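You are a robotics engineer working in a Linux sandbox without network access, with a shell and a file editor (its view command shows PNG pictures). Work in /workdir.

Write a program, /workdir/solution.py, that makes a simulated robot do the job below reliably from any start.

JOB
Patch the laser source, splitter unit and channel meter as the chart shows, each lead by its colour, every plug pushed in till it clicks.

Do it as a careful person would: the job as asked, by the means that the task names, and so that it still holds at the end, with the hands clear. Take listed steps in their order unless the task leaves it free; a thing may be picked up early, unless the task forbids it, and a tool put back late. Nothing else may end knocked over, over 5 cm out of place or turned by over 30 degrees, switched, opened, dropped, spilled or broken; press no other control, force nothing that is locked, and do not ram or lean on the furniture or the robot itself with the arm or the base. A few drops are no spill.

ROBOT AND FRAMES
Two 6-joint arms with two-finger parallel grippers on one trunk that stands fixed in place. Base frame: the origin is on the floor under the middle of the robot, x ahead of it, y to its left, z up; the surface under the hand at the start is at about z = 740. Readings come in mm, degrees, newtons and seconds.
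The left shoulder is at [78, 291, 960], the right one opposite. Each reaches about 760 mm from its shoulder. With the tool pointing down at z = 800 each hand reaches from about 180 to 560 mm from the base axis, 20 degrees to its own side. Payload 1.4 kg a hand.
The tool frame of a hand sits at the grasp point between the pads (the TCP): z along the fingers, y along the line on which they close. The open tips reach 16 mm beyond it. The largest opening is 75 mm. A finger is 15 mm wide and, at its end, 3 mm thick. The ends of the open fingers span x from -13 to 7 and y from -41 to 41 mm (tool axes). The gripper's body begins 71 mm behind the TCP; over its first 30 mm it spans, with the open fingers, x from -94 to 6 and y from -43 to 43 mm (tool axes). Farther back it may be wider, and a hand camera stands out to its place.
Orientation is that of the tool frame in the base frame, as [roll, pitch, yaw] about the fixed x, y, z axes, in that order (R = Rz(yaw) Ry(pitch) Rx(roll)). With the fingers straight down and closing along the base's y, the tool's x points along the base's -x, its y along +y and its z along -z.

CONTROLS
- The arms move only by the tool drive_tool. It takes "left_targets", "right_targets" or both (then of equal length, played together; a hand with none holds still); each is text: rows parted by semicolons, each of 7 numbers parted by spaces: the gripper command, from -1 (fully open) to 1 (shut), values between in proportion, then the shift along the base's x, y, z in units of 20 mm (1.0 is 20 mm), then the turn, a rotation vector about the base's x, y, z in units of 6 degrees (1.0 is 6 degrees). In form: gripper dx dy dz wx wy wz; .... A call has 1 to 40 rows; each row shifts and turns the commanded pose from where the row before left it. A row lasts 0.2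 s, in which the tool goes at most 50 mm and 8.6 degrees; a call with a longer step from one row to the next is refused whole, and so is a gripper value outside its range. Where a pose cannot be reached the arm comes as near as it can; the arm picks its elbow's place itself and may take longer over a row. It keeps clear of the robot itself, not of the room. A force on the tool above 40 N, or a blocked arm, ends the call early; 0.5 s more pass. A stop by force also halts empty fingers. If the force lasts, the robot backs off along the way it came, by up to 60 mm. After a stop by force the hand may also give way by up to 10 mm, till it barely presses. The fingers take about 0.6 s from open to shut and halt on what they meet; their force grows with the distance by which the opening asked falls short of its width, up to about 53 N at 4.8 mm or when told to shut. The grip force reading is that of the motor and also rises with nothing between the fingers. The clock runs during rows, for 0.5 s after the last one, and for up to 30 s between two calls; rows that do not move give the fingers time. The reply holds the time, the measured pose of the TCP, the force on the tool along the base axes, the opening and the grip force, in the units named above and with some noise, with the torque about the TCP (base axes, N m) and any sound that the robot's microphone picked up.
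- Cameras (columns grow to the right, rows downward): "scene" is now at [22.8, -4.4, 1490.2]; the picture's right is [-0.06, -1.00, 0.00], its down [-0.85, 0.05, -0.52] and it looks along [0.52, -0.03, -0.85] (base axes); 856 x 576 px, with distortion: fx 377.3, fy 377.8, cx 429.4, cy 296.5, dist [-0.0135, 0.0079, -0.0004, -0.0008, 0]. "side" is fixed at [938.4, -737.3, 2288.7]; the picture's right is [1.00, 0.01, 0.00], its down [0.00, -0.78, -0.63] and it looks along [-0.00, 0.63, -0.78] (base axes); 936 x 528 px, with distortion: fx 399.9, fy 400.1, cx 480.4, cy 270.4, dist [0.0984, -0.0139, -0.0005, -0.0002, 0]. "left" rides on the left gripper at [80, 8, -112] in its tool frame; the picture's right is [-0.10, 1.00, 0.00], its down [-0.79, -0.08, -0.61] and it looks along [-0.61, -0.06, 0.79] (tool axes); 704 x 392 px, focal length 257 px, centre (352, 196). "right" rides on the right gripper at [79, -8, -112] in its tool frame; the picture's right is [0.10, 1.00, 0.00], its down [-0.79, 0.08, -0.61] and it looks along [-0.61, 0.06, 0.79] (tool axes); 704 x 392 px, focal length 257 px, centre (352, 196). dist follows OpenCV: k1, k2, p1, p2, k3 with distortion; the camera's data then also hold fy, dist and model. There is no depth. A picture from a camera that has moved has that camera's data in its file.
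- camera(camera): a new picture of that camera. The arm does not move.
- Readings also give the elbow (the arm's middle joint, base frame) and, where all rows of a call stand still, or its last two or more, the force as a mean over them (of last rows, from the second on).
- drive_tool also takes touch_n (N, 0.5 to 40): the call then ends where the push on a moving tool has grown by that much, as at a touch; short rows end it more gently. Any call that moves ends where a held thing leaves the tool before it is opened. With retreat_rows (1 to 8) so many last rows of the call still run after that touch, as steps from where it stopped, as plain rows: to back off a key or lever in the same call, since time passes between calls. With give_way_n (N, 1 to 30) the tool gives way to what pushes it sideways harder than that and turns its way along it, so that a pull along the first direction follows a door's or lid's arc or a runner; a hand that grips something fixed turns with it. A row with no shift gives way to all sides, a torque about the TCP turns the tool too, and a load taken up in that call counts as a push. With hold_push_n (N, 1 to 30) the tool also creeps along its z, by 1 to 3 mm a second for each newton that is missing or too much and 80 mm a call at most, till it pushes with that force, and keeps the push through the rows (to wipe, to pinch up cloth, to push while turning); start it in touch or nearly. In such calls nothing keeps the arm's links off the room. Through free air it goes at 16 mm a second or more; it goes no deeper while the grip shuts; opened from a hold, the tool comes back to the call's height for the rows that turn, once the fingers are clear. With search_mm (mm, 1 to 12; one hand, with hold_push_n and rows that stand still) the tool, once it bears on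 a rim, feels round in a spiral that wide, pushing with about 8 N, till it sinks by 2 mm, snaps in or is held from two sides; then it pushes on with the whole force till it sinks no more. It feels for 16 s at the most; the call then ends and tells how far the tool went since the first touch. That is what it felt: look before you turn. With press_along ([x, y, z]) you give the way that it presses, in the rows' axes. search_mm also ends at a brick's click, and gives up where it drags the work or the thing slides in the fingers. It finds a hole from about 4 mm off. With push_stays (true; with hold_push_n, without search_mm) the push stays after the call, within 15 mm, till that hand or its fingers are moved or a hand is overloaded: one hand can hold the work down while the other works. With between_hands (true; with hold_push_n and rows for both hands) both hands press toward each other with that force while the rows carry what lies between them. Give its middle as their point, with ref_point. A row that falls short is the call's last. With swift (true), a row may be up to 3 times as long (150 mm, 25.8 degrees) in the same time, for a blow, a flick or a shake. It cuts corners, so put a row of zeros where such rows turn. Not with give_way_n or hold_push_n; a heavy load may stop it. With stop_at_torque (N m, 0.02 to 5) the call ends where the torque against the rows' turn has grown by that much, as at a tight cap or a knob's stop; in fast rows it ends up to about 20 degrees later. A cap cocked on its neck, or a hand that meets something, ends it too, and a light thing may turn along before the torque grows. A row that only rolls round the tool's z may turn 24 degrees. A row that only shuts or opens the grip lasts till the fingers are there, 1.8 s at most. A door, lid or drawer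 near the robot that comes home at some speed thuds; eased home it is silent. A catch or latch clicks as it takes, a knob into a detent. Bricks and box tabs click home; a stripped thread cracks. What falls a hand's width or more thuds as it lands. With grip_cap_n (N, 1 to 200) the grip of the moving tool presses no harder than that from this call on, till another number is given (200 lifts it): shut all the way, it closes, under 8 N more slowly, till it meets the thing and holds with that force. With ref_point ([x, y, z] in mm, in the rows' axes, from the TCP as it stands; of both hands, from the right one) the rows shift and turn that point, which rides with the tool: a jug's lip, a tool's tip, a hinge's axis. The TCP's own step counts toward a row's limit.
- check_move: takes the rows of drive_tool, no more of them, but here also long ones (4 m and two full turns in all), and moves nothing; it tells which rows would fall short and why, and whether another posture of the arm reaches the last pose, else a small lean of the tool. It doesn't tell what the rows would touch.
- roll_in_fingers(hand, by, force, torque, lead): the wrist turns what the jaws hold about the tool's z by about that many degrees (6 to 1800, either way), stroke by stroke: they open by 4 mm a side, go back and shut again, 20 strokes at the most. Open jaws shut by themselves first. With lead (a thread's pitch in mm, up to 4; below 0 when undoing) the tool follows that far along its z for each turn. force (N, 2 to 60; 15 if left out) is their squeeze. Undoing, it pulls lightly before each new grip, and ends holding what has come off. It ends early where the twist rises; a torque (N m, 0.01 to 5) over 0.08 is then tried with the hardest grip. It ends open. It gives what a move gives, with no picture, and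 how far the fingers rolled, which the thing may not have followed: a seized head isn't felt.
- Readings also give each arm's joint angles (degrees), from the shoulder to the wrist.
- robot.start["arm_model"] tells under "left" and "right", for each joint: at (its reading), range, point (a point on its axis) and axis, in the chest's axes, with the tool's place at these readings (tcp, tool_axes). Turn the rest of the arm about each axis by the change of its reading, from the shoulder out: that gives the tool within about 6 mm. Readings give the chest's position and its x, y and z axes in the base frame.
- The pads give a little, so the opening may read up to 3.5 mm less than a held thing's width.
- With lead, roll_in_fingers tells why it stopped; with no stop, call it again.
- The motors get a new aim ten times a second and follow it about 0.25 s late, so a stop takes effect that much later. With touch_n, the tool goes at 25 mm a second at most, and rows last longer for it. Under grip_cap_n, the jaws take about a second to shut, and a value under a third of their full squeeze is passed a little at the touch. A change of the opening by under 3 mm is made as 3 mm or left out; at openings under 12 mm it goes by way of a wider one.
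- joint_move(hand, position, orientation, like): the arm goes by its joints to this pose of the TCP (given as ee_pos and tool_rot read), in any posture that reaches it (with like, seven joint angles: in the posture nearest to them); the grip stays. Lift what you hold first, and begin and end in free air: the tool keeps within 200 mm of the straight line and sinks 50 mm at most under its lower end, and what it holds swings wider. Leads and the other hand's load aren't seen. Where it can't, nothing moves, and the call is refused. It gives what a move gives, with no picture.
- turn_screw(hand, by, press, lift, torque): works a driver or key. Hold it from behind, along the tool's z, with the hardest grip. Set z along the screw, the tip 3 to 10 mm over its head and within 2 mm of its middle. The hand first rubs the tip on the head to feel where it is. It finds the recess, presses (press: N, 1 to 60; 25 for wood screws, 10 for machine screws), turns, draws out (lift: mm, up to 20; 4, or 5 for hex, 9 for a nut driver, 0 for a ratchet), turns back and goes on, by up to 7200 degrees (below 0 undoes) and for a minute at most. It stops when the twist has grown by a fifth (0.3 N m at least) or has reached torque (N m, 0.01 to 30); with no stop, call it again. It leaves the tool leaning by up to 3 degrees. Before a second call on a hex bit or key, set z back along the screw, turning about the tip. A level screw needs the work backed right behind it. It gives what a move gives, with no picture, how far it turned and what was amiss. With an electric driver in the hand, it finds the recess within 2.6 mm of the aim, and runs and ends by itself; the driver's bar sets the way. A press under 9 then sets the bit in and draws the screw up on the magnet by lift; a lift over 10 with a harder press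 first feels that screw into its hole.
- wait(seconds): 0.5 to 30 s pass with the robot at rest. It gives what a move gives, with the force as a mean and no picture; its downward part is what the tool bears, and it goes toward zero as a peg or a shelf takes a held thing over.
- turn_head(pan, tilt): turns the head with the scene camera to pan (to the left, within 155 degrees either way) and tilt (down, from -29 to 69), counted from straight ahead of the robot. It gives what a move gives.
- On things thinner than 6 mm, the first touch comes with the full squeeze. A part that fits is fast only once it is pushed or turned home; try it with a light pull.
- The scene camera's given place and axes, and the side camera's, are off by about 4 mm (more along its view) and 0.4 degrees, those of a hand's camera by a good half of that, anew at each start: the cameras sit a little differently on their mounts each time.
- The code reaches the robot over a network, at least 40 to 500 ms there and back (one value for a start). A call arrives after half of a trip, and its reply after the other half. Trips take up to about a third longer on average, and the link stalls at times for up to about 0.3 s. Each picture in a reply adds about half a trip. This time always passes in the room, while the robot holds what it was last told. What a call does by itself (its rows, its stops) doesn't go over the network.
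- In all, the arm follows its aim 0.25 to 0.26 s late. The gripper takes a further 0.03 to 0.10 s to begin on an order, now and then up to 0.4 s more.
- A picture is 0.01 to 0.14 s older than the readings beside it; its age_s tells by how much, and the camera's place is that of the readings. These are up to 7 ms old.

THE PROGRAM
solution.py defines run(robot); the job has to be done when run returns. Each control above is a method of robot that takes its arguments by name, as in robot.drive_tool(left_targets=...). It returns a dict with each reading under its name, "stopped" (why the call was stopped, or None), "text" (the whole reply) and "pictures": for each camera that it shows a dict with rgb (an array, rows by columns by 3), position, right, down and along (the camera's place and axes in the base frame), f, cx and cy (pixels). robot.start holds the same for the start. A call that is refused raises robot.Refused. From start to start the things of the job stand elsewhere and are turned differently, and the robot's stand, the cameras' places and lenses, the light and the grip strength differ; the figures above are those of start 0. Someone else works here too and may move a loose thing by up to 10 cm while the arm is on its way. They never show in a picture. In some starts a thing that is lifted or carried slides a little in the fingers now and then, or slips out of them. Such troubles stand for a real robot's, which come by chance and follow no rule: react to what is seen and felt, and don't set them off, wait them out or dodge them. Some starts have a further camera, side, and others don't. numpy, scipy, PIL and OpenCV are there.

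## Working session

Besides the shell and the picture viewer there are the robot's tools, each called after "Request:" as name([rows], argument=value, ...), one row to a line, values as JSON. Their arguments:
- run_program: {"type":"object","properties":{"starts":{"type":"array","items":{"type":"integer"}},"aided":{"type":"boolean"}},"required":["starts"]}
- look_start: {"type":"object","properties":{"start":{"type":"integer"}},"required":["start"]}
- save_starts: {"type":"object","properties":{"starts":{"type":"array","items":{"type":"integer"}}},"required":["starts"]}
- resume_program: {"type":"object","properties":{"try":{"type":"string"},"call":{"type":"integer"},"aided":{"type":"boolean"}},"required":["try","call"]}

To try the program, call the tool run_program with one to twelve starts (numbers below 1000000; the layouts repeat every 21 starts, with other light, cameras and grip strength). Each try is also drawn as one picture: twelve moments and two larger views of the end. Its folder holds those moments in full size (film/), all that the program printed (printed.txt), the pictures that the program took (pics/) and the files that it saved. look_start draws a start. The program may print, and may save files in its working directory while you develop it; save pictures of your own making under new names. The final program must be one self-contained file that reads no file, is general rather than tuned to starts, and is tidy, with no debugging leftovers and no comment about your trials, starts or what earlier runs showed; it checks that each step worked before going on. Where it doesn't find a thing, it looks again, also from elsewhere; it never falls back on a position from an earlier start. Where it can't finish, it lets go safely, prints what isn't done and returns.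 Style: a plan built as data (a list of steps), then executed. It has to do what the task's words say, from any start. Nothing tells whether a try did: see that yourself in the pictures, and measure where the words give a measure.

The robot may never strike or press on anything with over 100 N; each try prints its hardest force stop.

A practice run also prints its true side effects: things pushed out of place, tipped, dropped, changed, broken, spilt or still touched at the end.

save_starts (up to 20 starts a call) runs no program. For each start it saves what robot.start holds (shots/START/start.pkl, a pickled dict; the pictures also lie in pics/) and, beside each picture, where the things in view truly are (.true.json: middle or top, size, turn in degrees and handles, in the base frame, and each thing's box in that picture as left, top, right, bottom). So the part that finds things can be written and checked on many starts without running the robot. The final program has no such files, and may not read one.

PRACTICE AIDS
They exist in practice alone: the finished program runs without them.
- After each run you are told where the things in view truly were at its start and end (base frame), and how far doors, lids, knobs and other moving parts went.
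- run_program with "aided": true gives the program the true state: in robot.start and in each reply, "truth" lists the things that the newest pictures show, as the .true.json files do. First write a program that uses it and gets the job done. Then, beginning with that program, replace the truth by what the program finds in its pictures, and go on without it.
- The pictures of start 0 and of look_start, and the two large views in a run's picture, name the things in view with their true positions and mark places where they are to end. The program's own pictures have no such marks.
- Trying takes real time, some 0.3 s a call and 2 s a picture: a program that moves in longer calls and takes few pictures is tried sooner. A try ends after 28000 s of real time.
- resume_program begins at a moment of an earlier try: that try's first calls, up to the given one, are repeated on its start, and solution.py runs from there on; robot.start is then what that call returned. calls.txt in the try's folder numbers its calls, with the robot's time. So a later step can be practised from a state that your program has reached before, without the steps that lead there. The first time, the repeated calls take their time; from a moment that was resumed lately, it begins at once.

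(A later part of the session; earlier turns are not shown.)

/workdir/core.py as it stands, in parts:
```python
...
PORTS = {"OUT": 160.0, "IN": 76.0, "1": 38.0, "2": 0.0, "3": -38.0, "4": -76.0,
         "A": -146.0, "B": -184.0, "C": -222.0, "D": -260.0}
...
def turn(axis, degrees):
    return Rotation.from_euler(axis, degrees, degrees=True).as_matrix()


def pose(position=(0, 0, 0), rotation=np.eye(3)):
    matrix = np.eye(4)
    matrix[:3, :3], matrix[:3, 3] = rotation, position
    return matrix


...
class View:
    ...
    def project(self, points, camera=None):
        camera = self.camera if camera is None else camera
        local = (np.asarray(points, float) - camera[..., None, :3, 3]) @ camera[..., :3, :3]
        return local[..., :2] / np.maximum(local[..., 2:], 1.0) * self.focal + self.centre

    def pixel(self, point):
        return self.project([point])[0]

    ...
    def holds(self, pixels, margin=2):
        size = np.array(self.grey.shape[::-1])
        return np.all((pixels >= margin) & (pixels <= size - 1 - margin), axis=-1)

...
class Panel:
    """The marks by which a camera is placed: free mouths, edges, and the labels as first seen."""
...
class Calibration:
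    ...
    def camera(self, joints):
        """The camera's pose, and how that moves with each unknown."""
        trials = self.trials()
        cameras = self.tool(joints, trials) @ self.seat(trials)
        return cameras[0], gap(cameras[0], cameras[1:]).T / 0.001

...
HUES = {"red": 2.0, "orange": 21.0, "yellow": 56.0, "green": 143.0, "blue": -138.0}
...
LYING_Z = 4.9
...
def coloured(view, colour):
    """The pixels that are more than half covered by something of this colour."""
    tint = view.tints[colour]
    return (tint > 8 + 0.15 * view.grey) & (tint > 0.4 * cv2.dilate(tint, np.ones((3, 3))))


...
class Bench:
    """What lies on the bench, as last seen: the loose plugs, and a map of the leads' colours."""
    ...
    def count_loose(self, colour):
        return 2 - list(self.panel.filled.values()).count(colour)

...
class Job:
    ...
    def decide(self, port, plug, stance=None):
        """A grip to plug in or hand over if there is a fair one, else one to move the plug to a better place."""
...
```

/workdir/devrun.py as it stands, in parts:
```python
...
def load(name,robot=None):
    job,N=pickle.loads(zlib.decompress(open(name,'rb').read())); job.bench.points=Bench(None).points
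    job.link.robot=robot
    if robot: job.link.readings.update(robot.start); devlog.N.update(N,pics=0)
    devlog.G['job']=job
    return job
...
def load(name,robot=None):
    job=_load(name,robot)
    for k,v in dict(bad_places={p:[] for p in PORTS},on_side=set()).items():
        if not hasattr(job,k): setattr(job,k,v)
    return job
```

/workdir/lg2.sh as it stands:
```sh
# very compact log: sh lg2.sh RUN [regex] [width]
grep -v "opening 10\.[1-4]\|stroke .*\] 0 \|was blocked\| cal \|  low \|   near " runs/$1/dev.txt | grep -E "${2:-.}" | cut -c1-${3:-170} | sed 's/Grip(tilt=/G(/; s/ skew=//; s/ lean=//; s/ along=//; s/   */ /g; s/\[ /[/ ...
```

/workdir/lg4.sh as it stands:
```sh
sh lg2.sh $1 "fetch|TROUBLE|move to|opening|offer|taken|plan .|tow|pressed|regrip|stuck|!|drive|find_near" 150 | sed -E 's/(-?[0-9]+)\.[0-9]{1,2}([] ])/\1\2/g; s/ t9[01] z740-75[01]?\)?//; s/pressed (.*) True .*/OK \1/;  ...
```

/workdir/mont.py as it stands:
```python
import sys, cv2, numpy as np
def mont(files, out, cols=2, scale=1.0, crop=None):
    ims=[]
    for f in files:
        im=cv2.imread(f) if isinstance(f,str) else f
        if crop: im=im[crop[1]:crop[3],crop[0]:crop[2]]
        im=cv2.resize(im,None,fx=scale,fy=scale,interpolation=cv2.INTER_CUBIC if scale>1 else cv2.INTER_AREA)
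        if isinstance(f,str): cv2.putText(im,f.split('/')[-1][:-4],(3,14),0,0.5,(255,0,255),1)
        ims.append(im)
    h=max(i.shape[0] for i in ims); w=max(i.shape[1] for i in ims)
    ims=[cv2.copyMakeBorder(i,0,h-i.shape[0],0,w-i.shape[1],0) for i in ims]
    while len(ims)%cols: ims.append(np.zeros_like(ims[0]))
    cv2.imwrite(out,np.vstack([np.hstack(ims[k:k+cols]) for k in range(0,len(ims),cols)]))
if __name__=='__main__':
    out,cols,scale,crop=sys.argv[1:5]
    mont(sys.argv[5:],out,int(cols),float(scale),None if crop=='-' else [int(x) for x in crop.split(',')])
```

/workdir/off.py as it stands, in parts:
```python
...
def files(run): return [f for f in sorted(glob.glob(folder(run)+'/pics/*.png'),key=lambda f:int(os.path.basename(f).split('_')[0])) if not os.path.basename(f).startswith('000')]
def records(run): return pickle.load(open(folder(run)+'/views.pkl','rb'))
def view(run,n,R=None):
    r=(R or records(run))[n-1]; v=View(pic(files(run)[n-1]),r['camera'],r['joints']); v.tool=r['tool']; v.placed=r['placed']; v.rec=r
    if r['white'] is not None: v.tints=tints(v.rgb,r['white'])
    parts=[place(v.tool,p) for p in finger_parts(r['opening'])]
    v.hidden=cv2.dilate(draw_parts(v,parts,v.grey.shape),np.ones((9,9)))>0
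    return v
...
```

```bash
cd /workdir && cat > t_out.py <<'E'
import devrun,sys,time
from off import *
job=devrun.load('runs/045_start7/st_385.pkl'); devrun.core.LOG=lambda *a:None; job.link.adrift=set()
print(job.panel.filled)
for x,y,h in ((-78,2,-158),(-70,2,180),(-60,20,170),(-50,-100,150),(-62,-100,180)):
    plug=pose((x,y,LYING_Z),turn('z',h)); t=time.time()
    c=job.decide('3',plug); print(x,y,h,c and (c.hand.name,c.grip,round(c.cost,1)),round(time.time()-t,1))
E
python3 t_out.py
```

```text
{'D': 'green', 'C': 'blue', '2': 'orange'}
-78 2 -158 ('right', Grip(tilt=35, skew=160, lean=0, along=-9.0), np.float64(13.1)) 0.2
-70 2 180 ('right', Grip(tilt=35, skew=160, lean=0, along=-14), np.float64(2.8)) 0.2
-60 20 170 None 0.3
-50 -100 150 ('right', Grip(tilt=35, skew=180, lean=0, along=-22.5), np.float64(0.1)) 0.3
-62 -100 180 ('right', Grip(tilt=35, skew=180, lean=0, along=-22.5), np.float64(0.1)) 0.3
```

Request:
run_program(starts=[7,11,4,6,9,14], aided=true)

```text
start 7: the program ran to its end; ended at 1227 s after 775 calls; force stops 0; side effects: none; picture: runs/048_start7/film.png
truly, at the start (base frame, mm): red test lead middle [283.0, 41.0, 742.0]; red test plug middle [286.0, 269.0, 745.0], turned -1.0 degrees; red test plug middle [280.0, -188.0, 745.0], turned 179.0 degrees; yellow test lead middle [404.0, 95.0, 743.0]; yellow test plug middle [456.0, 316.0, 745.0], turned -11.0 degrees; yellow test plug middle [348.0, -126.0, 745.0], turned 169.0 degrees; blue test lead middle [352.0, 144.0, 743.0]; blue test plug middle [311.0, 368.0, 745.0], turned 11.0 degrees; blue test plug middle [395.0, -79.0, 745.0], turned -172.0 degrees; green test lead middle [434.0, 133.0, 742.0]; green test plug middle [389.0, 357.0, 745.0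], turned 11.0 degrees; green test plug middle [476.0, -91.0, 745.0], turned -171.0 degrees; orange test lead middle [496.0, -67.0, 742.0]; orange test plug middle [511.0, 161.0, 745.0], turned -4.0 degrees; orange test plug middle [481.0, -295.0, 745.0], turned 176.0 degrees; splice deck middle [360.0, -690.0, 746.0], turned -93.0 degrees
truly, at the end (base frame, mm): red test lead middle [381.0, -14.0, 760.0]; red test plug middle [488.0, -1.0, 782.0], turned -90.0 degrees; red test plug middle [488.0, -109.0, 782.0], turned -90.0 degrees; yellow test lead middle [425.0, 126.0, 771.0]; yellow test plug middle [488.0, 235.0, 782.0], turned 90.0 degrees; yellow test plug middle [488.0, 151.0, 782.0], turned -89.0 degrees; blue test lead middle [409.0, 6.0, 758.0]; blue test plug middle [488.0, 113.0, 782.0], turned -90.0 degrees; blue test plug middle [488.0, -147.0, 782.0], turned 90.0 degrees; green test lead middle [422.0, -24.0, 760.0]; green test plug middle [488.0, 37.0, 782.0], turned -90.0 degrees; green test plug middle [488.0, -185.0, 782.0], turned 90.0 degrees; orange test lead middle [414.0, -56.0, 760.0]; orange test plug middle [488.0, 75.0, 782.0], turned -90.0 degrees; orange test plug middle [488.0, -71.0, 783.0], turned -90.0 degrees; splice deck middle [360.0, -690.0, 746.0], turned -93.0 degrees
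port OUT: the yellow plug lies on its narrow side
port OUT: the yellow plug lies on its broad side
port C: the blue plug lies on its narrow side
port D: the green plug lies on its narrow side
All ten plugs are home.

start 11: the program ran to its end; ended at 1233 s after 713 calls; force stops 0; side effects: none; picture: runs/048_start11/film.png
truly, at the start (base frame, mm): red test lead middle [337.0, -79.0, 742.0]; red test plug middle [287.0, 144.0, 745.0], turned 12.0 degrees; red test plug middle [387.0, -301.0, 745.0], turned -171.0 degrees; yellow test lead middle [334.0, 121.0, 742.0]; yellow test plug middle [315.0, 349.0, 745.0], turned 5.0 degrees; yellow test plug middle [353.0, -106.0, 745.0], turned -175.0 degrees; blue test lead middle [383.0, -1.0, 742.0]; blue test plug middle [392.0, 227.0, 745.0], turned -3.0 degrees; blue test plug middle [320.0, -207.0, 745.0], turned 131.0 degrees; green test lead middle [462.0, 134.0, 742.0]; green test plug middle [505.0, 359.0, 745.0], turned -11.0 degrees; green test plug middle [419.0, -90.0, 745.0], turned 169.0 degrees; orange test lead middle [516.0, -38.0, 742.0]; orange test plug middle [510.0, 191.0, 745.0], turned 1.0 degrees; orange test plug middle [522.0, -266.0, 745.0], turned -179.0 degrees
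truly, at the end (base frame, mm): red test lead middle [371.0, -75.0, 759.0]; red test plug middle [488.0, -1.0, 782.0], turned -90.0 degrees; red test plug middle [488.0, -109.0, 782.0], turned -90.0 degrees; yellow test lead middle [390.0, 150.0, 761.0]; yellow test plug middle [488.0, 235.0, 782.0], turned -90.0 degrees; yellow test plug middle [488.0, 151.0, 782.0], turned -90.0 degrees; blue test lead middle [389.0, -25.0, 757.0]; blue test plug middle [488.0, 113.0, 782.0], turned -90.0 degrees; blue test plug middle [488.0, -147.0, 782.0], turned -90.0 degrees; green test lead middle [431.0, -23.0, 766.0]; green test plug middle [488.0, 37.0, 782.0], turned -90.0 degrees; green test plug middle [488.0, -185.0, 782.0], turned -90.0 degrees; orange test lead middle [381.0, -9.0, 756.0]; orange test plug middle [488.0, 75.0, 782.0], turned -90.0 degrees; orange test plug middle [488.0, -71.0, 781.0], turned -90.0 degrees; splice deck middle [360.0, -690.0, 746.0], turned -93.0 degrees
port 2: the right arm stopped: right hand out of reach, approached as far as the arm can
All ten plugs are home.

start 4: the program ran to its end; ended at 979 s after 715 calls; force stops 0; side effects: none; picture: runs/048_start4/film.png
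truly, at the start (base frame, mm): red test lead middle [327.0, 4.0, 742.0]; red test plug middle [271.0, 225.0, 745.0], turned 14.0 degrees; red test plug middle [383.0, -218.0, 745.0], turned -166.0 degrees; yellow test lead middle [270.0, 170.0, 742.0]; yellow test plug middle [294.0, 397.0, 745.0], turned -6.0 degrees; yellow test plug middle [245.0, -58.0, 745.0], turned 174.0 degrees; blue test lead middle [438.0, 34.0, 743.0]; blue test plug middle [423.0, 261.0, 745.0], turned 1.0 degrees; blue test plug middle [449.0, -193.0, 745.0], turned -177.0 degrees; green test lead middle [444.0, 249.0, 742.0]; green test plug middle [463.0, 476.0, 745.0], turned -4.0 degrees; green test plug middle [427.0, 22.0, 745.0], turned 178.0 degrees; orange test lead middle [389.0, 166.0, 742.0]; orange test plug middle [368.0, 393.0, 745.0], turned 5.0 degrees; orange test plug middle [410.0, -62.0, 745.0], turned -175.0 degrees
truly, at the end (base frame, mm): red test lead middle [365.0, 27.0, 755.0]; red test plug middle [438.0, 99.0, 782.0], turned -90.0 degrees; red test plug middle [438.0, -9.0, 782.0], turned -90.0 degrees; yellow test lead middle [370.0, 219.0, 764.0]; yellow test plug middle [438.0, 335.0, 782.0], turned -90.0 degrees; yellow test plug middle [438.0, 251.0, 782.0], turned -90.0 degrees; blue test lead middle [355.0, 58.0, 755.0]; blue test plug middle [438.0, 213.0, 782.0], turned -90.0 degrees; blue test plug middle [438.0, -47.0, 782.0], turned -90.0 degrees; green test lead middle [379.0, 64.0, 757.0]; green test plug middle [438.0, 137.0, 782.0], turned -90.0 degrees; green test plug middle [438.0, -85.0, 782.0], turned 90.0 degrees; orange test lead middle [365.0, 138.0, 757.0]; orange test plug middle [438.0, 175.0, 782.0], turned -90.0 degrees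; orange test plug middle [438.0, 29.0, 782.0], turned -90.0 degrees; splice deck middle [310.0, -590.0, 746.0], turned -93.0 degrees
port 1: the left arm stopped: stopped in row 8 (left hand): the arm was blocked; the commanded pose is now the measured one
port D: the green plug lies on its narrow side
All ten plugs are home.

start 6: the program ran to its end; ended at 899 s after 639 calls; force stops 0; side effects: none; picture: runs/048_start6/film.png
truly, at the start (base frame, mm): red test lead middle [241.0, -12.0, 742.0]; red test plug middle [247.0, 217.0, 745.0], turned -2.0 degrees; red test plug middle [234.0, -240.0, 745.0], turned 178.0 degrees; yellow test lead middle [286.0, -64.0, 743.0]; yellow test plug middle [297.0, 162.0, 745.0], turned -5.0 degrees; yellow test plug middle [266.0, -290.0, 745.0], turned 176.0 degrees; blue test lead middle [288.0, 28.0, 743.0]; blue test plug middle [287.0, 254.0, 745.0], turned 1.0 degrees; blue test plug middle [295.0, -196.0, 745.0], turned 177.0 degrees; green test lead middle [429.0, -69.0, 742.0]; green test plug middle [443.0, 159.0, 745.0], turned -4.0 degrees; green test plug middle [414.0, -297.0, 745.0], turned 176.0 degrees; orange test lead middle [393.0, 100.0, 742.0]; orange test plug middle [353.0, 326.0, 745.0], turned 10.0 degrees; orange test plug middle [432.0, -125.0, 745.0], turned -170.0 degrees
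truly, at the end (base frame, mm): red test lead middle [331.0, -23.0, 761.0]; red test plug middle [438.0, -1.0, 782.0], turned -90.0 degrees; red test plug middle [438.0, -109.0, 783.0], turned -90.0 degrees; yellow test lead middle [351.0, 132.0, 760.0]; yellow test plug middle [438.0, 235.0, 782.0], turned -90.0 degrees; yellow test plug middle [438.0, 151.0, 782.0], turned -90.0 degrees; blue test lead middle [346.0, -19.0, 755.0]; blue test plug middle [438.0, 113.0, 782.0], turned -90.0 degrees; blue test plug middle [438.0, -147.0, 782.0], turned -90.0 degrees; green test lead middle [346.0, -76.0, 756.0]; green test plug middle [438.0, 37.0, 782.0], turned -90.0 degrees; green test plug middle [438.0, -185.0, 782.0], turned -90.0 degrees; orange test lead middle [352.0, 52.0, 757.0]; orange test plug middle [438.0, 75.0, 782.0], turned -90.0 degrees; orange test plug middle [438.0, -71.0, 782.0], turned -90.0 degrees; splice deck middle [310.0, -690.0, 746.0], turned -93.0 degrees
port B: the red plug lies on its narrow side
All ten plugs are home.

start 9: the program ran to its end; ended at 787 s after 586 calls; force stops 0; side effects: none; picture: runs/048_start9/film.png
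truly, at the start (base frame, mm): red test lead middle [313.0, -97.0, 742.0]; red test plug middle [287.0, 130.0, 745.0], turned 7.0 degrees; red test plug middle [340.0, -324.0, 745.0], turned -173.0 degrees; yellow test lead middle [262.0, 99.0, 742.0]; yellow test plug middle [286.0, 326.0, 745.0], turned -6.0 degrees; yellow test plug middle [238.0, -128.0, 745.0], turned 174.0 degrees; blue test lead middle [332.0, 41.0, 742.0]; blue test plug middle [341.0, 269.0, 745.0], turned -3.0 degrees; blue test plug middle [326.0, -188.0, 746.0], turned 178.0 degrees; green test lead middle [360.0, 133.0, 742.0]; green test plug middle [363.0, 361.0, 745.0], turned -1.0 degrees; green test plug middle [358.0, -96.0, 745.0], turned 179.0 degrees; orange test lead middle [390.0, -34.0, 742.0]; orange test plug middle [408.0, 194.0, 745.0], turned -5.0 degrees; orange test plug middle [372.0, -262.0, 745.0], turned 175.0 degrees
truly, at the end (base frame, mm): red test lead middle [331.0, -87.0, 759.0]; red test plug middle [438.0, -1.0, 782.0], turned -90.0 degrees; red test plug middle [438.0, -109.0, 782.0], turned -90.0 degrees; yellow test lead middle [326.0, 161.0, 760.0]; yellow test plug middle [438.0, 235.0, 782.0], turned -90.0 degrees; yellow test plug middle [438.0, 151.0, 782.0], turned -90.0 degrees; blue test lead middle [341.0, -13.0, 756.0]; blue test plug middle [437.0, 113.0, 782.0], turned -90.0 degrees; blue test plug middle [438.0, -147.0, 782.0], turned -90.0 degrees; green test lead middle [353.0, -36.0, 757.0]; green test plug middle [438.0, 37.0, 782.0], turned -90.0 degrees; green test plug middle [438.0, -185.0, 782.0], turned -90.0 degrees; orange test lead middle [348.0, -36.0, 764.0]; orange test plug middle [438.0, 75.0, 782.0], turned -90.0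 degrees; orange test plug middle [438.0, -71.0, 781.0], turned -89.0 degrees; splice deck middle [310.0, -690.0, 746.0], turned -93.0 degrees
port D: the right arm stopped: stopped in row 3 (right hand): the arm was blocked; the commanded pose is now the measured one
All ten plugs are home.

start 14: the program ran to its end; ended at 2526 s after 1365 calls; force stops 0; side effects: none; picture: runs/048_start14/film.png
truly, at the start (base frame, mm): red test lead middle [302.0, 160.0, 742.0]; red test plug middle [340.0, 385.0, 745.0], turned -10.0 degrees; red test plug middle [264.0, -65.0, 745.0], turned 172.0 degrees; yellow test lead middle [296.0, 20.0, 743.0]; yellow test plug middle [276.0, 237.0, 745.0], turned 0.0 degrees; yellow test plug middle [289.0, -202.0, 745.0], turned -178.0 degrees; blue test lead middle [357.0, 7.0, 742.0]; blue test plug middle [337.0, 235.0, 745.0], turned 5.0 degrees; blue test plug middle [376.0, -221.0, 745.0], turned -175.0 degrees; green test lead middle [406.0, 185.0, 742.0]; green test plug middle [458.0, 408.0, 745.0], turned -13.0 degrees; green test plug middle [332.0, -29.0, 745.0], turned 146.0 degrees; orange test lead middle [432.0, -46.0, 742.0]; orange test plug middle [444.0, 182.0, 745.0], turned -3.0 degrees; orange test plug middle [420.0, -274.0, 745.0], turned 177.0 degrees
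truly, at the end (base frame, mm): red test lead middle [334.0, 26.0, 760.0]; red test plug middle [438.0, 49.0, 782.0], turned -90.0 degrees; red test plug middle [438.0, -58.0, 782.0], turned 88.0 degrees; yellow test lead middle [351.0, 183.0, 759.0]; yellow test plug middle [438.0, 285.0, 782.0], turned -90.0 degrees; yellow test plug middle [438.0, 201.0, 782.0], turned -90.0 degrees; blue test lead middle [355.0, 14.0, 758.0]; blue test plug middle [438.0, 163.0, 782.0], turned -90.0 degrees; blue test plug middle [438.0, -97.0, 782.0], turned -90.0 degrees; green test lead middle [374.0, 105.0, 759.0]; green test plug middle [438.0, 87.0, 782.0], turned -90.0 degrees; green test plug middle [315.0, -45.0, 745.0], turned 151.0 degrees; orange test lead middle [352.0, 0.0, 764.0]; orange test plug middle [438.0, 125.0, 782.0], turned -90.0 degrees; orange test plug middle [438.0, -21.0, 782.0], turned -90.0 degrees; splice deck middle [310.0, -640.0, 746.0], turned -93.0 degrees
port B: the red plug lies on its narrow side
port D: the green plug is not where it was seen
patch: no loose green plug shows
port D: the green plug is not where it was seen
patch: no loose green plug shows
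patch: no loose green plug shows
patch: no loose green plug shows
Not done: no plug is in D.
```

```bash
cd /workdir && cp -r src src_bak4 && sh lg4.sh 048_start14 | cut -c1-150 | head -120
```

```text
43 p20 plan 2(-9,83)
45 p21 fetch orange 2 [-9 84 4] 87 left G(3,0,-24,-41.0) 6 T(444 182 745 y87
57 p23 opening 4.8
57 p23 move to [-66 74 4] 66 -24.0
69 p24 fetch orange 2 [-65 74 4] 67 left G(35,0,0,-22.5) 0 T(380 175 745 y66 t89 z740-750)
69 p24 plan 2(-65,74) 1(-121,136) IN(-166,-354) 4(-111,287) 3(8,308) OUT(-180,139) B(-194,-216) C(-77,-373) A(-37,-426) D(-138,-176)
71 p25 fetch orange 2 [-65 74 4] 66 left G(35,0,0,-22.5) 0 T(380 175 745 y66 t89 z740-750)
104 p33 OK 2
108 p34 fetch blue 1 [-121 134 4] 95 left G(20,180,0,-41.0) 3 T(337 235 745 y95
118 p36 opening 5.1
119 p36 move to [-79 117 4] 75 -0.0
131 p37 fetch blue 1 [-77 118 4] 74 left G(35,0,0,-22.5) 0 T(371 218 745 y74
165 p45 OK 1
169 p46 fetch yellow IN [-168 -358 4] -88 left G(35,0,0,-22.5) 0 T(289 -202 745 y-88
224 p61 OK IN
228 p62 fetch red 4 [-109 286 4] 80 left G(35,0,0,-22.5) 0 T(340 385 745 y80
263 p70 OK 4
267 p71 fetch green 3 [9 304 4] 77 left G(35,0,0,-22.5) 0 T(457 404 745 y77
303 p79 OK 3
307 p80 fetch yellow OUT [-179 141 4] 87 left G(30,-12,0,-22.5) 1 T(275 240 745 y87
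339 p88 OK OUT
343 p89 fetch red B [-178 -207 4] -87 left G(35,0,0,-22.5) 0 T(277 -55 746 y-177
365 p93 opening 8.8
365 p93 TROUBLE B the red plug lies on its narrow side
370 p94 fetch red B [-180 -208 4] -86 left G(3,0,0,-9.0) 0 T(274 -55 746 y-1762)
379 p96 opening 8.8
381 p96 offer -70 -130 45
385 p98 offered 0 [-5 2 -2 -1 5 0] 1.68
396 p100 taken [-0 -1 1 -0 -0 0]
470 p122 OK B
474 p123 fetch blue C [-78 -370 4] -85 right G(30,0,0,-22.5) 0 T(375 -218 745 y-85
512 p133 OK C
516 p134 fetch orange A [-33 -398 5] -72 right G(30,0,0,-22.5) 0 T(415 -249 745 y-72
549 p142 OK A
555 p143 fetch green D [-136 -174. 4] -119 right G(20,180,0,-41.0) 14 T(334 -24 745 y-119 t90 z740-7
559 p144 fetch green D [-134 -172 4] -119 left G(30,0,0,-22.5) 11 T(334 -24 745 y-119
563 p145 fetch green D [-136 -173 4] -119 right G(20,180,0,-41.0) 14 T(334 -24 745 y-119 t90 z740-7
583 p148 opening 4.8
584 p148 move to [-173. -195 4] -120 -0.0
599 p149 find_near [] 0 7.87
626 p160 find_near [] 0 2.65
653 p171 find_near [] 0 2.48
680 p182 find_near [] 0 2.38
707 p193 find_near [] 0 2.19
734 p204 find_near [] 0 1.1
734 p204 TROUBLE D the green plug is not where it was seen
780 p224 TROUBLE3 patch no loose green plug shows
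830 p245 plan D(-153,-192)
834 p246 find_near [] 0 2.88
861 p257 find_near [] 0 1.53
888 p268 find_near [] 0 2.32
915 p279 find_near [] 0 2.18
942 p290 find_near [] 0 1.64
969 p301 find_near [] 0 2.57
969 p301 TROUBLE D the green plug is not where it was seen
996 p312 find_near [] 0 2.14
1023 p323 find_near [] 0 2.37
1050 p334 find_near [] 0 1.84
1096 p354 TROUBLE3 patch no loose green plug shows
1146 p375 plan D(-154,-193)
1150 p376 find_near [] 0 1.76
1177 p387 find_near [] 0 1.69
1224 p407 TROUBLE3 patch no loose green plug shows
1275 p428 plan D(-154,-193)
1279 p429 find_near [] 0 0.88
1307 p440 find_near [] 0 1.15
1354 p460 TROUBLE3 patch no loose green plug shows
```

View /workdir/runs/048_start14/film.png

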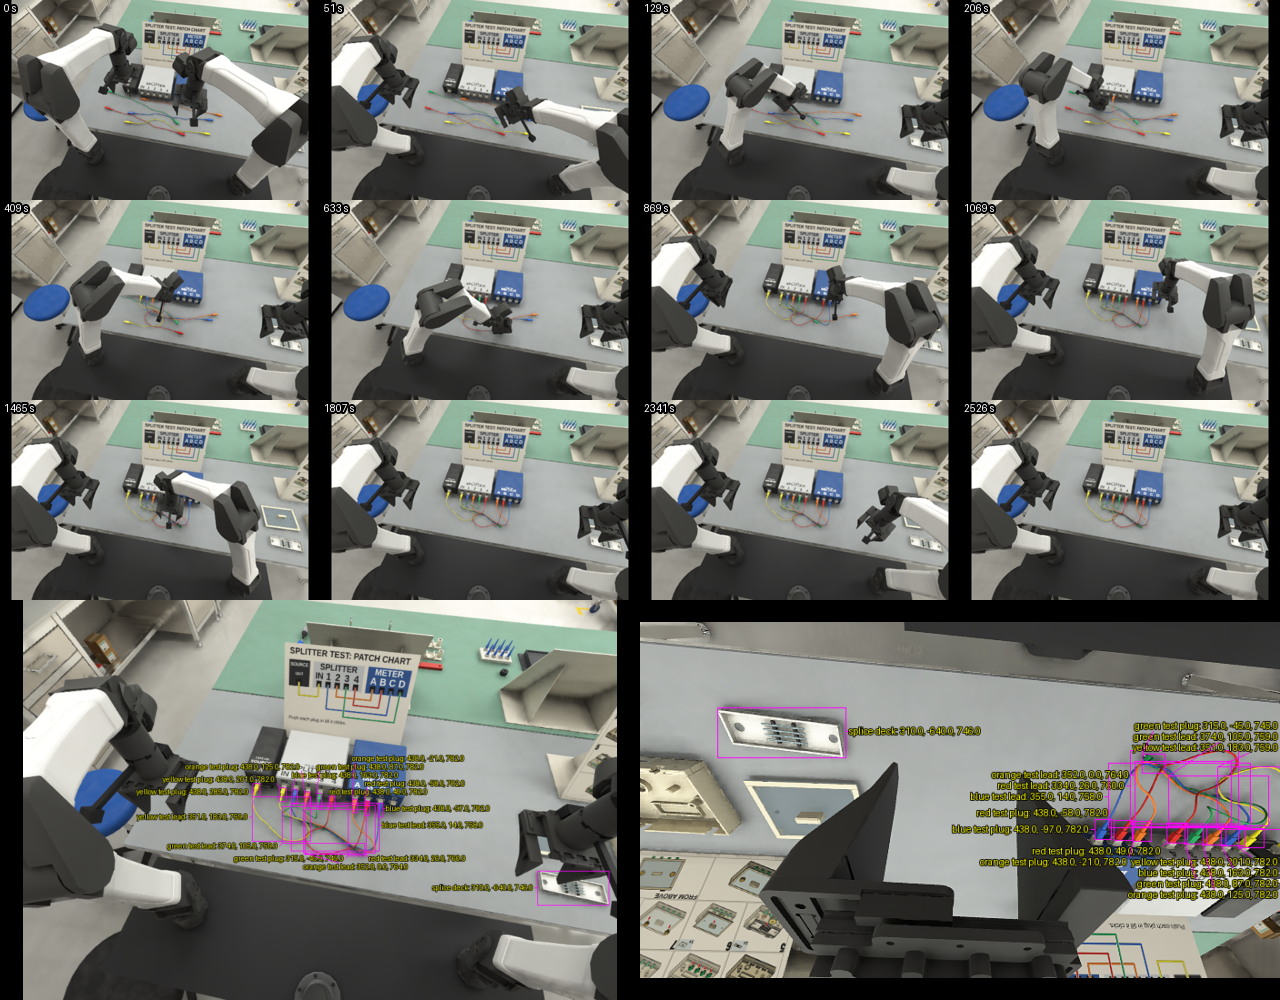

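```bash
cd /workdir && python3 off.py 048_start14 143,145,146,147,148,149 2 1.0; sh lg2.sh 048_start14 "." 170 | awk -F'[][ ]+' '$2>=553 && $2<=630'
```

```text
[555 p143 944] fetch green D [-136.07 -174. 4.88] -119 right G(20,180,0,-41.0) 14.0 T(334 -24 745 y-119 t90 z740-750)
[559 p144 957] fetch green D [-134.42 -172.18 4.94] -119 left G(30,0,0,-22.5) 11.5 T(334 -24 745 y-119 t90 z740-750)
[563 p145 971] fetch green D [-136.37 -173.58 4.81] -119 right G(20,180,0,-41.0) 14.3 T(334 -24 745 y-119 t90 z740-750)
[575 p147 994] touch share 0.86 miss [3.06 -0.42 2.76] [-134.77 -172.58 4.4] False T(334 -24 745 y-120 t91 z740-751)
[582 p148 1003] touch share 0.82 miss [0.7 0.26 2.66] [-133.83 -173.53 4.29] False T(335 -25 745 y-119 t90 z740-750)
[583 p148 1006] opening 4.8
[583 p148 1006] draw back
[584 p148 1009] move to [-173. -195.59 4.9] -120.0 -0.0
[593 p148 1022] laid T(315 -44 750 y-120 t88 z744-756)
[599 p149 1039] find_near [] 0.18 7.87
[626 p160 1093] find_near [] 0.34 2.65
```

View /workdir/v/a.png

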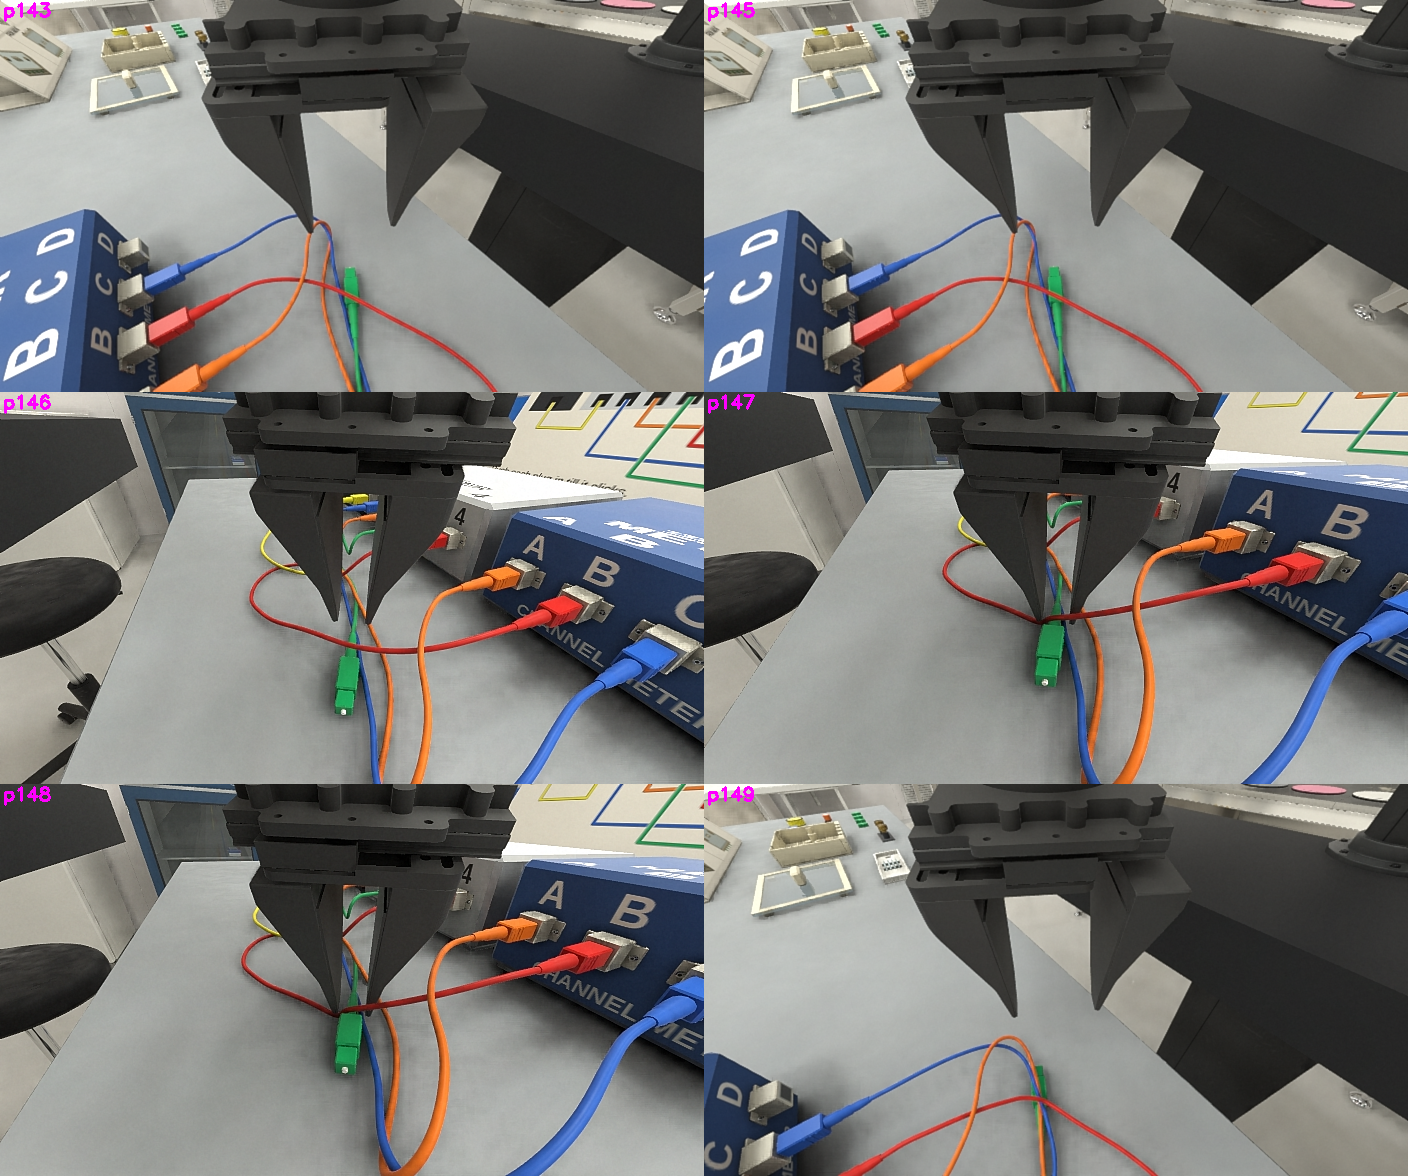

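```bash
cd /workdir && cat > t_loops.py <<'E'
import devrun,sys,glob
from off import *
cols={'red':(0,0,255),'orange':(0,140,255),'yellow':(0,200,200),'green':(0,160,0),'blue':(255,0,0)}
acc={c:np.zeros(Bench.SHAPE) for c in HUES}
for d in sorted(glob.glob('runs/04[458]_start*')):
    R=records(d); F=files(d)
    # the last inspect views: all filled
    ns=[r['n'] for r in R if r['placed'] and len(r['filled'])>=9][-3:]
    b=Bench(Panel()); 
    for n in ns:
        try: v=view(d,n,R)
        except Exception as e: print(d,e); continue
        pixels=v.project(b.points).astype(np.float32)
        for c in HUES:
            acc[c]+=cv2.remap(coloured(v,c).astype(np.uint8),pixels[...,0],pixels[...,1],cv2.INTER_NEAREST)
    f=sorted(glob.glob(d+'/st_*.pkl'),key=lambda f:int(f.split('_')[-1][:-4]))[-1]
    job=devrun.load(f)
    for c,k in Bench.NUMBERS.items():
        if job.bench.count_loose(c)==0: acc[c]+=(job.bench.map==k)
ims=[]
for c in HUES:
    im=np.full(Bench.SHAPE+(3,),255,np.uint8); im[acc[c]>0]=cols[c]
    for x in range(-300,1,50): im[x+400,:]=(180,180,180)
    for y in range(-400,301,100): im[:,y+700]=(180,180,180)
    for p,y in PORTS.items(): cv2.circle(im,(int(y+700),400),4,(0,0,0),-1)
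    ims.append(im[100:420,300:1000][::-1,::-1].copy())
mont(ims,'v/a.png',2)
E
python3 t_loops.py
```

```text
(no output)
```

View /workdir/v/a.png

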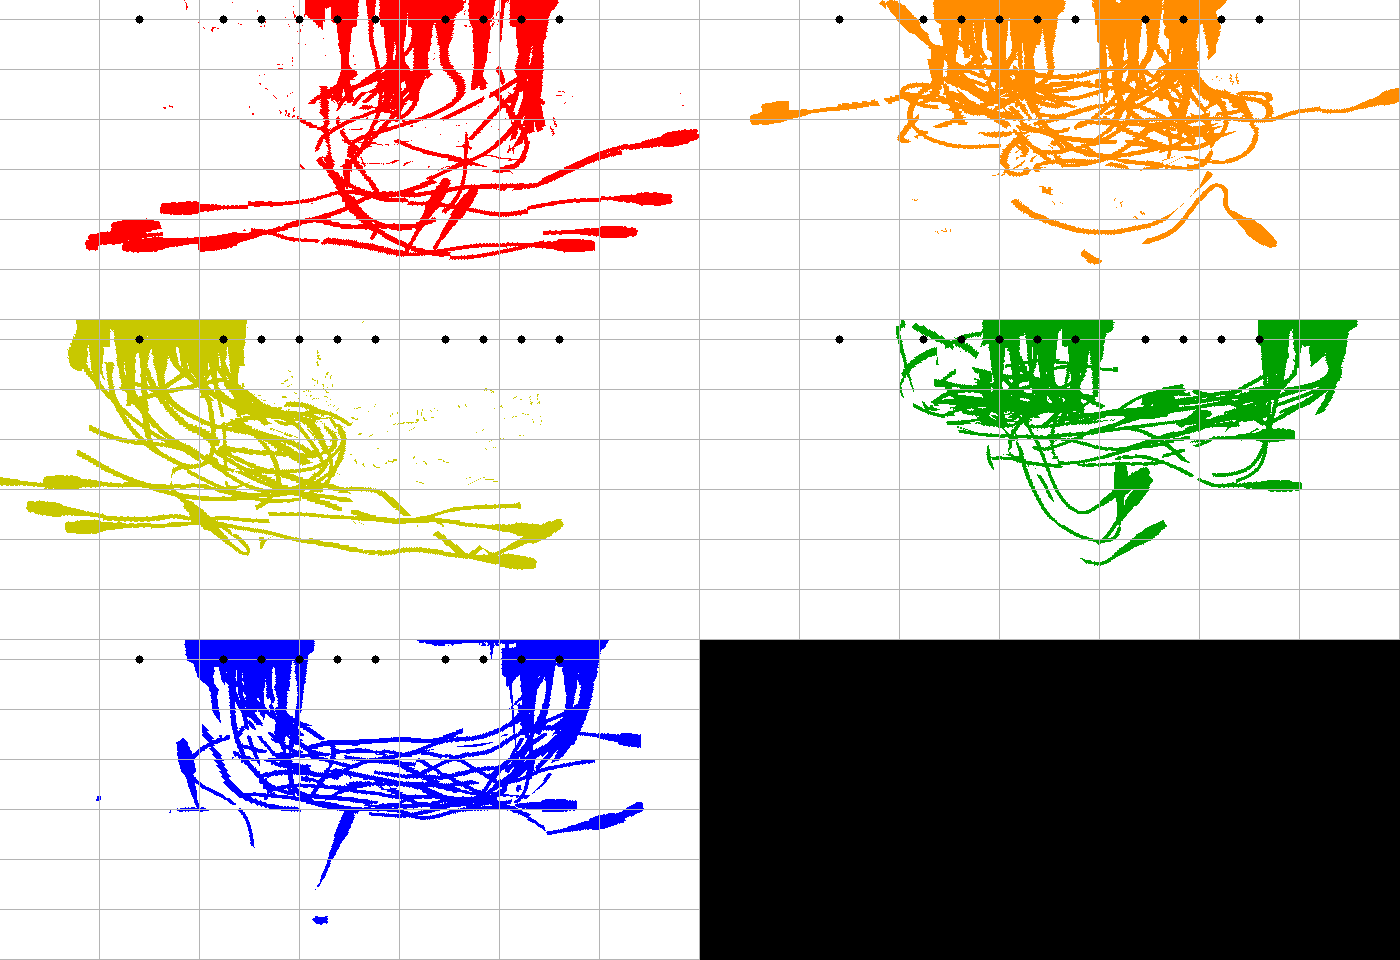

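```bash
cd /workdir && python3 - <<'E'
from off import *
run='048_start14'; R=records(run); F=files(run)
c=np.array([-140,-170,5.]); ims=[]
for n in list(range(149,162))+[171,182,246,257,376]:
    v=view(run,n,R); p=v.pixel(c)
    if not v.holds(p,10) or (c-v.camera[:3,3])@v.camera[:3,2]<0: continue
    d=np.linalg.norm(c-v.camera[:3,3]); r=int(55*v.focal/d*1.3)
    im=cv2.getRectSubPix(cv2.imread(F[n-1]),(2*r,2*r),tuple(map(float,p))); im=cv2.resize(im[::-1,::-1],(330,330),interpolation=cv2.INTER_CUBIC)
    cv2.putText(im,f'p{n} {d:.0f}',(3,16),0,0.6,(255,0,255),2); ims.append(im)
mont(ims,'v/a.png',4)
E
```

```text
(no output)
```

View /workdir/v/a.png

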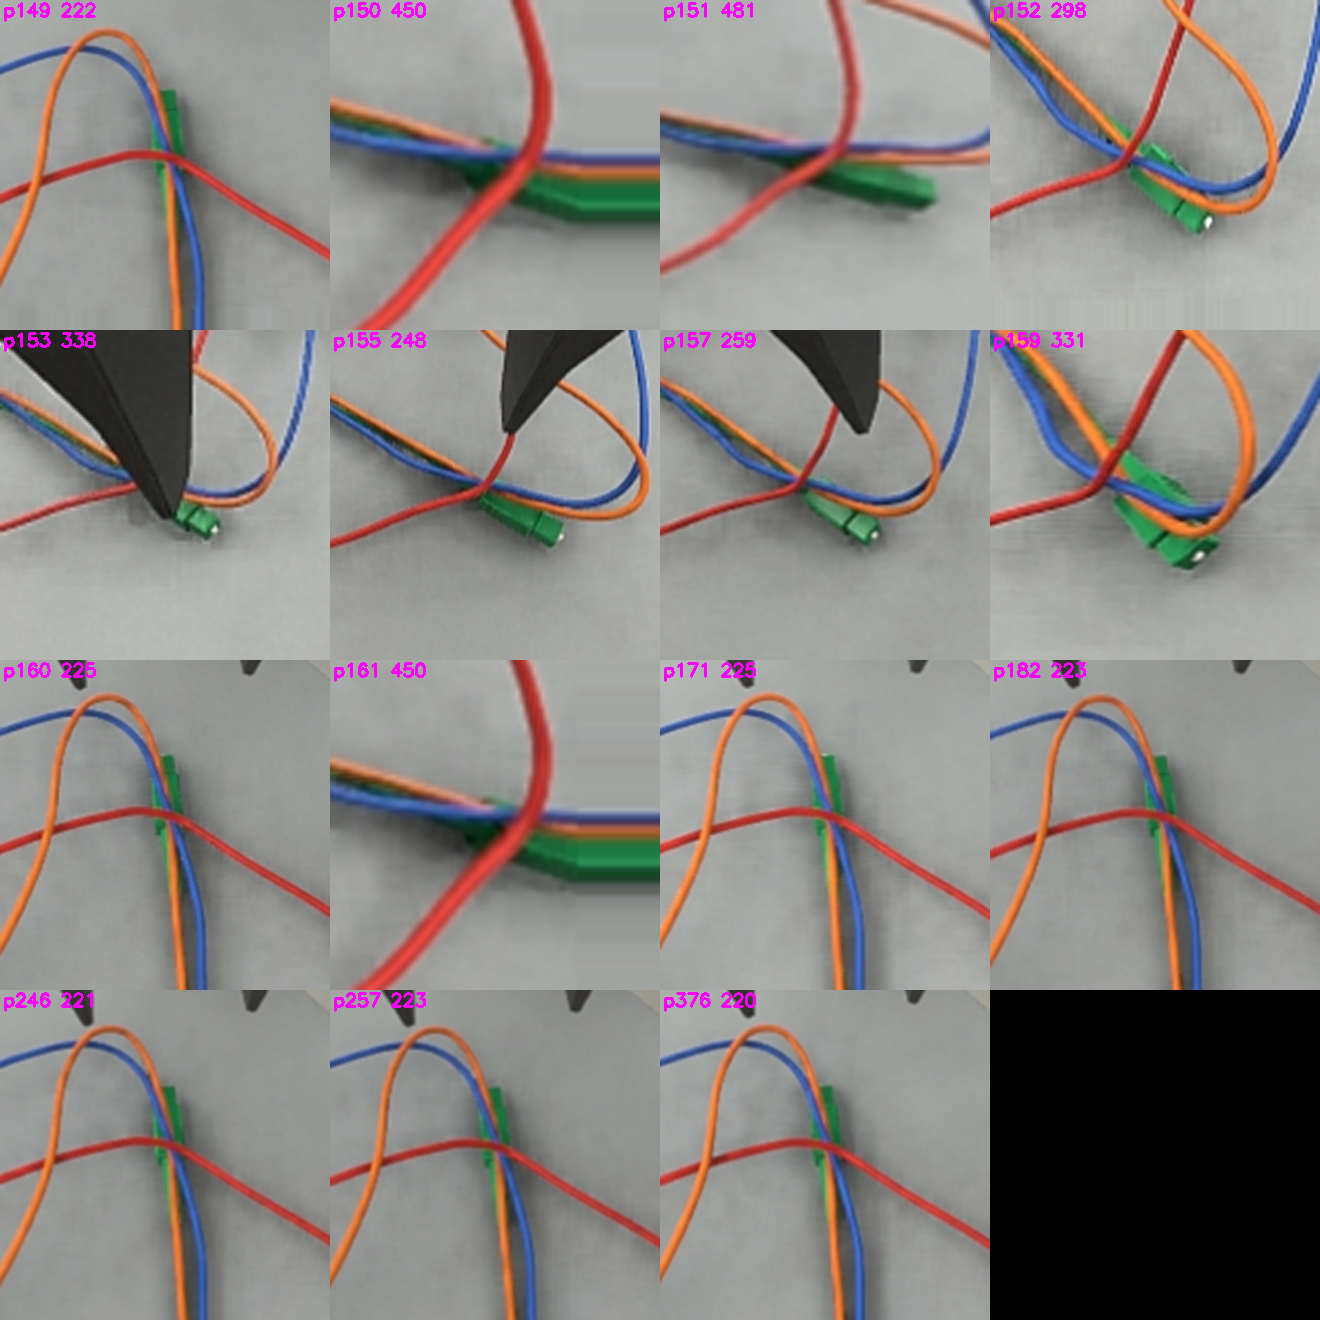

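```bash
cd /workdir && for d in runs/044_* runs/045_start{2,3,12,20} runs/048_*; do r=$(basename $d); echo "== $r"; sh lg4.sh $r | grep -v "^[0-9]* p[0-9]* plan" | awk '/fetch/{n=split($0,a,"\\) "); c=a[2]+0; show=(c>=4)} show{print}' | cut -c1-105 | head -14; done
```

```text
== 044_start10
45 p21 fetch orange 2 [3 227 5] 81 left G(3,0,-24,-41.0) 6 T(454 275 745 y81
57 p23 opening 5.0
57 p23 move to [-71 243 4] 80 -24.0
70 p25 fetch blue 1 [-41 62 4] 101 left G(20,180,0,-22.5) 13 T(421 113 745 y101
101 p30 fetch blue 1 [-41 61 4] 101 left G(20,180,0,-22.5) 10 T(421 113 745 y101
112 p32 move to [-61 47 4] 82 -0.0
124 p33 fetch blue 1 [-62 48 4] 83 right G(20,0,0,-41.0) 6 T(390 96 745 y83
133 p35 opening 5.9
134 p35 move to [-71 19 4] 82 0.0
393 p101 fetch green D [-77 -172 4] -71 right G(20,180,0,-41.0) 16 T(370 -71 745 y-70
395 p102 find_near [] 0 1.1
395 p102 fetch green D [-77 -171 4] -71 right G(35,12,0,-22.5) 10 T(370 -71 745 y-70
397 p103 fetch green D [-77 -171 4] -71 right G(20,180,0,-41.0) 15 T(370 -71 745 y-70
405 p105 TROUBLE D the fingers do not come down beside the green plug
== 044_start13
48 p22 fetch green D [-6 -185 4] -90 right G(3,180,-31,-41.0) 7 T(499 -88 745 y-90
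61 p24 opening 4.6
61 p24 move to [-51 -164 4] -44 31.0
403 p106 fetch green D [-67 -176 4] -77 right G(35,12,0,-22.5) 12 T(431 -74 746 y-168
412 p108 opening 9.2
412 p108 TROUBLE D the green plug lies on its narrow side
418 p109 fetch green D [-62 -175 4] -66 left G(35,0,0,-22.5) 6 T(434 -73 746 y-1572)
428 p111 opening 9.0
428 p111 move to [-151 -179 4] -47 0.0
441 p112 fetch green D [-149 -174 4] -49 left G(35,0,0,-22.5) 10 T(338 -78 746 y-39 t89 z740-753)
457 p115 opening 9.2
457 p115 move to [-98 -132 4] -28 0.0
== 044_start5
77 p27 fetch green D [-18 -200 4] -92 right G(3,180,-17,-22.5) 15 T(489 -101 745 y-92 t90 z740-7
91 p29 move to [-51 -179 4] -46 17.0
309 p90 fetch orange 2 [-53 -30 5] -21 left G(35,0,0,-22.5) 5 T(428 54 750 y-21 t77 z739-762)
474 p142 OK 2
834 p219 fetch green D [-57 -191 4] -73 right G(3,180,-17,-41.0) 8 T(440 -91 745 y-72
== 044_start8
45 p21 fetch blue 1 [-0 132 4] 80 left G(3,0,-31,-41.0) 7 T(500 181 745 y80
57 p23 opening 5.2
57 p23 move to [-105 129 4] 61 -31.0
207 p57 fetch orange A [-55 -254 5] -70 left G(35,0,0,-22.5) 8 T(445 -154 746 y-70 t88 z740-751)
239 p65 OK A
245 p66 find_near [] 0 8.37
245 p66 fetch green D [-89 -166 4] -90 right G(20,180,0,-41.0) 8 T(416 -65 745 y-91
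247 p67 fetch green D [-89 -166 4] -91 right G(20,180,0,-22.5) 10 T(416 -65 745 y-91
258 p69 move to [-101 -207 4] -47 -0.0
418 p102 fetch red 4 [-167 80 5] 86 right G(35,0,0,-22.5) 7 T(334 129 745 y86
455 p112 OK 4
== 045_start2
72 p25 fetch orange A [-57 -228 5] -89 left G(35,0,0,-22.5) 6 T(451 -122 746 y-88 t91 z739-754)
82 p27 opening 10.5
217 p70 OK A
222 p71 fetch green 3 [-73 127 4] 96 left G(3,0,-17,-14) 9 T(434 175 746 y96 t87 z740-752)
237 p73 move to [-39 89 4] 74 -17.0
== 045_start3
48 p22 fetch blue 1 [-102 75 5] 95 right G(40,0,0,-22.5) 11 T(409 117 748 y96 t91 z742-754)
83 p30 pressed 1 False [10 0 -0] T(485 113 781 y0 t92 z775-787)
99 p34 regrip [0 -0 0 0 0 0]
102 p34 OK 1
== 045_start12
70 p25 fetch orange 2 [-38 117 4] 85 left G(35,0,0,-22.5) 8 T(465 216 745 y85
101 p33 OK 2
== 045_start20
== 048_start11
74 p25 fetch orange 2 [7 99 5] 57 left G(3,180,24,-41.0) 8 T(500 153 745 y56
87 p30 fetch orange 2 [7 97 4] 56 left G(3,180,24,-41.0) 6 T(500 153 745 y56
98 p32 opening 4.9
98 p32 move to [-63 156 4] 55 -24.0
== 048_start14
45 p21 fetch orange 2 [-9 84 4] 87 left G(3,0,-24,-41.0) 6 T(444 182 745 y87
57 p23 opening 4.8
57 p23 move to [-66 74 4] 66 -24.0
555 p143 fetch green D [-136 -174. 4] -119 right G(20,180,0,-41.0) 14 T(334 -24 745 y-119 t90 z740-7
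559 p144 fetch green D [-134 -172 4] -119 left G(30,0,0,-22.5) 11 T(334 -24 745 y-119
563 p145 fetch green D [-136 -173 4] -119 right G(20,180,0,-41.0) 14 T(334 -24 745 y-119 t90 z740-7
583 p148 opening 4.8
584 p148 move to [-173. -195 4] -120 -0.0
599 p149 find_near [] 0 7.87
626 p160 find_near [] 0 2.65
653 p171 find_near [] 0 2.48
680 p182 find_near [] 0 2.38
707 p193 find_near [] 0 2.19
734 p204 find_near [] 0 1.1
== 048_start4
47 p22 fetch green D [-30 -182 4] -92 left G(3,0,31,-41.0) 8 T(427 22 745 y-92
60 p24 opening 5.2
60 p24 move to [-84 -169 4] -92 31.0
229 p61 fetch orange A [-45 -266 5.] -84 left G(35,0,0,-22.5) 9 T(410 -62 745 y-83
301 p82 OK A
542 p139 fetch green D [-71 -170 4] -91 right G(3,180,-17,-41.0) 8 T(385 32 746 y-180
546 p140 fetch green D [-73 -166 4] -90 right G(3,180,-17,-14) 4 T(385 32 746 y-180
558 p142 opening 9.2
558 p142 move to [-144 -296. 4] -90 17.0
== 048_start6
47 p22 fetch green 3 [-11 110 4] 86 left G(3,0,-24,-41.0) 6 T(443 159 745 y86
59 p24 opening 5.0
59 p24 move to [-86 102 4] 66 -24.0
74 p26 fetch orange A [-19 -225 5] -71 right G(40,24,0,-22.5) 7 T(429 -125 745 y-71
85 p29 opening 10.5
85 p29 move to [-61 -220 4] -45 0.0
== 048_start7
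410 p100 fetch blue C [-98 -184 4] -82 left G(35,0,0,-22.5) 4 T(404 -80 747 y-90 t92 z739-755)
420 p102 opening 9.2
420 p102 TROUBLE C the blue plug lies on its narrow side
== 048_start9
202 p62 fetch green D [-98 -196 4] -90 right G(35,180,0,-9.0) 7 T(358 -96 745 y-90
212 p64 opening 10.0
212 p64 move to [-87 -308 4] -70 -0.0
218 p64 move to [-86 -252 4] -64 -0.0
232 p65 fetch green D [-81 -248 4] -74 right G(20,0,0,-14) 11 T(366 -148 745 y-73
241 p67 move to [-153 -222 4] -53 0.0
```

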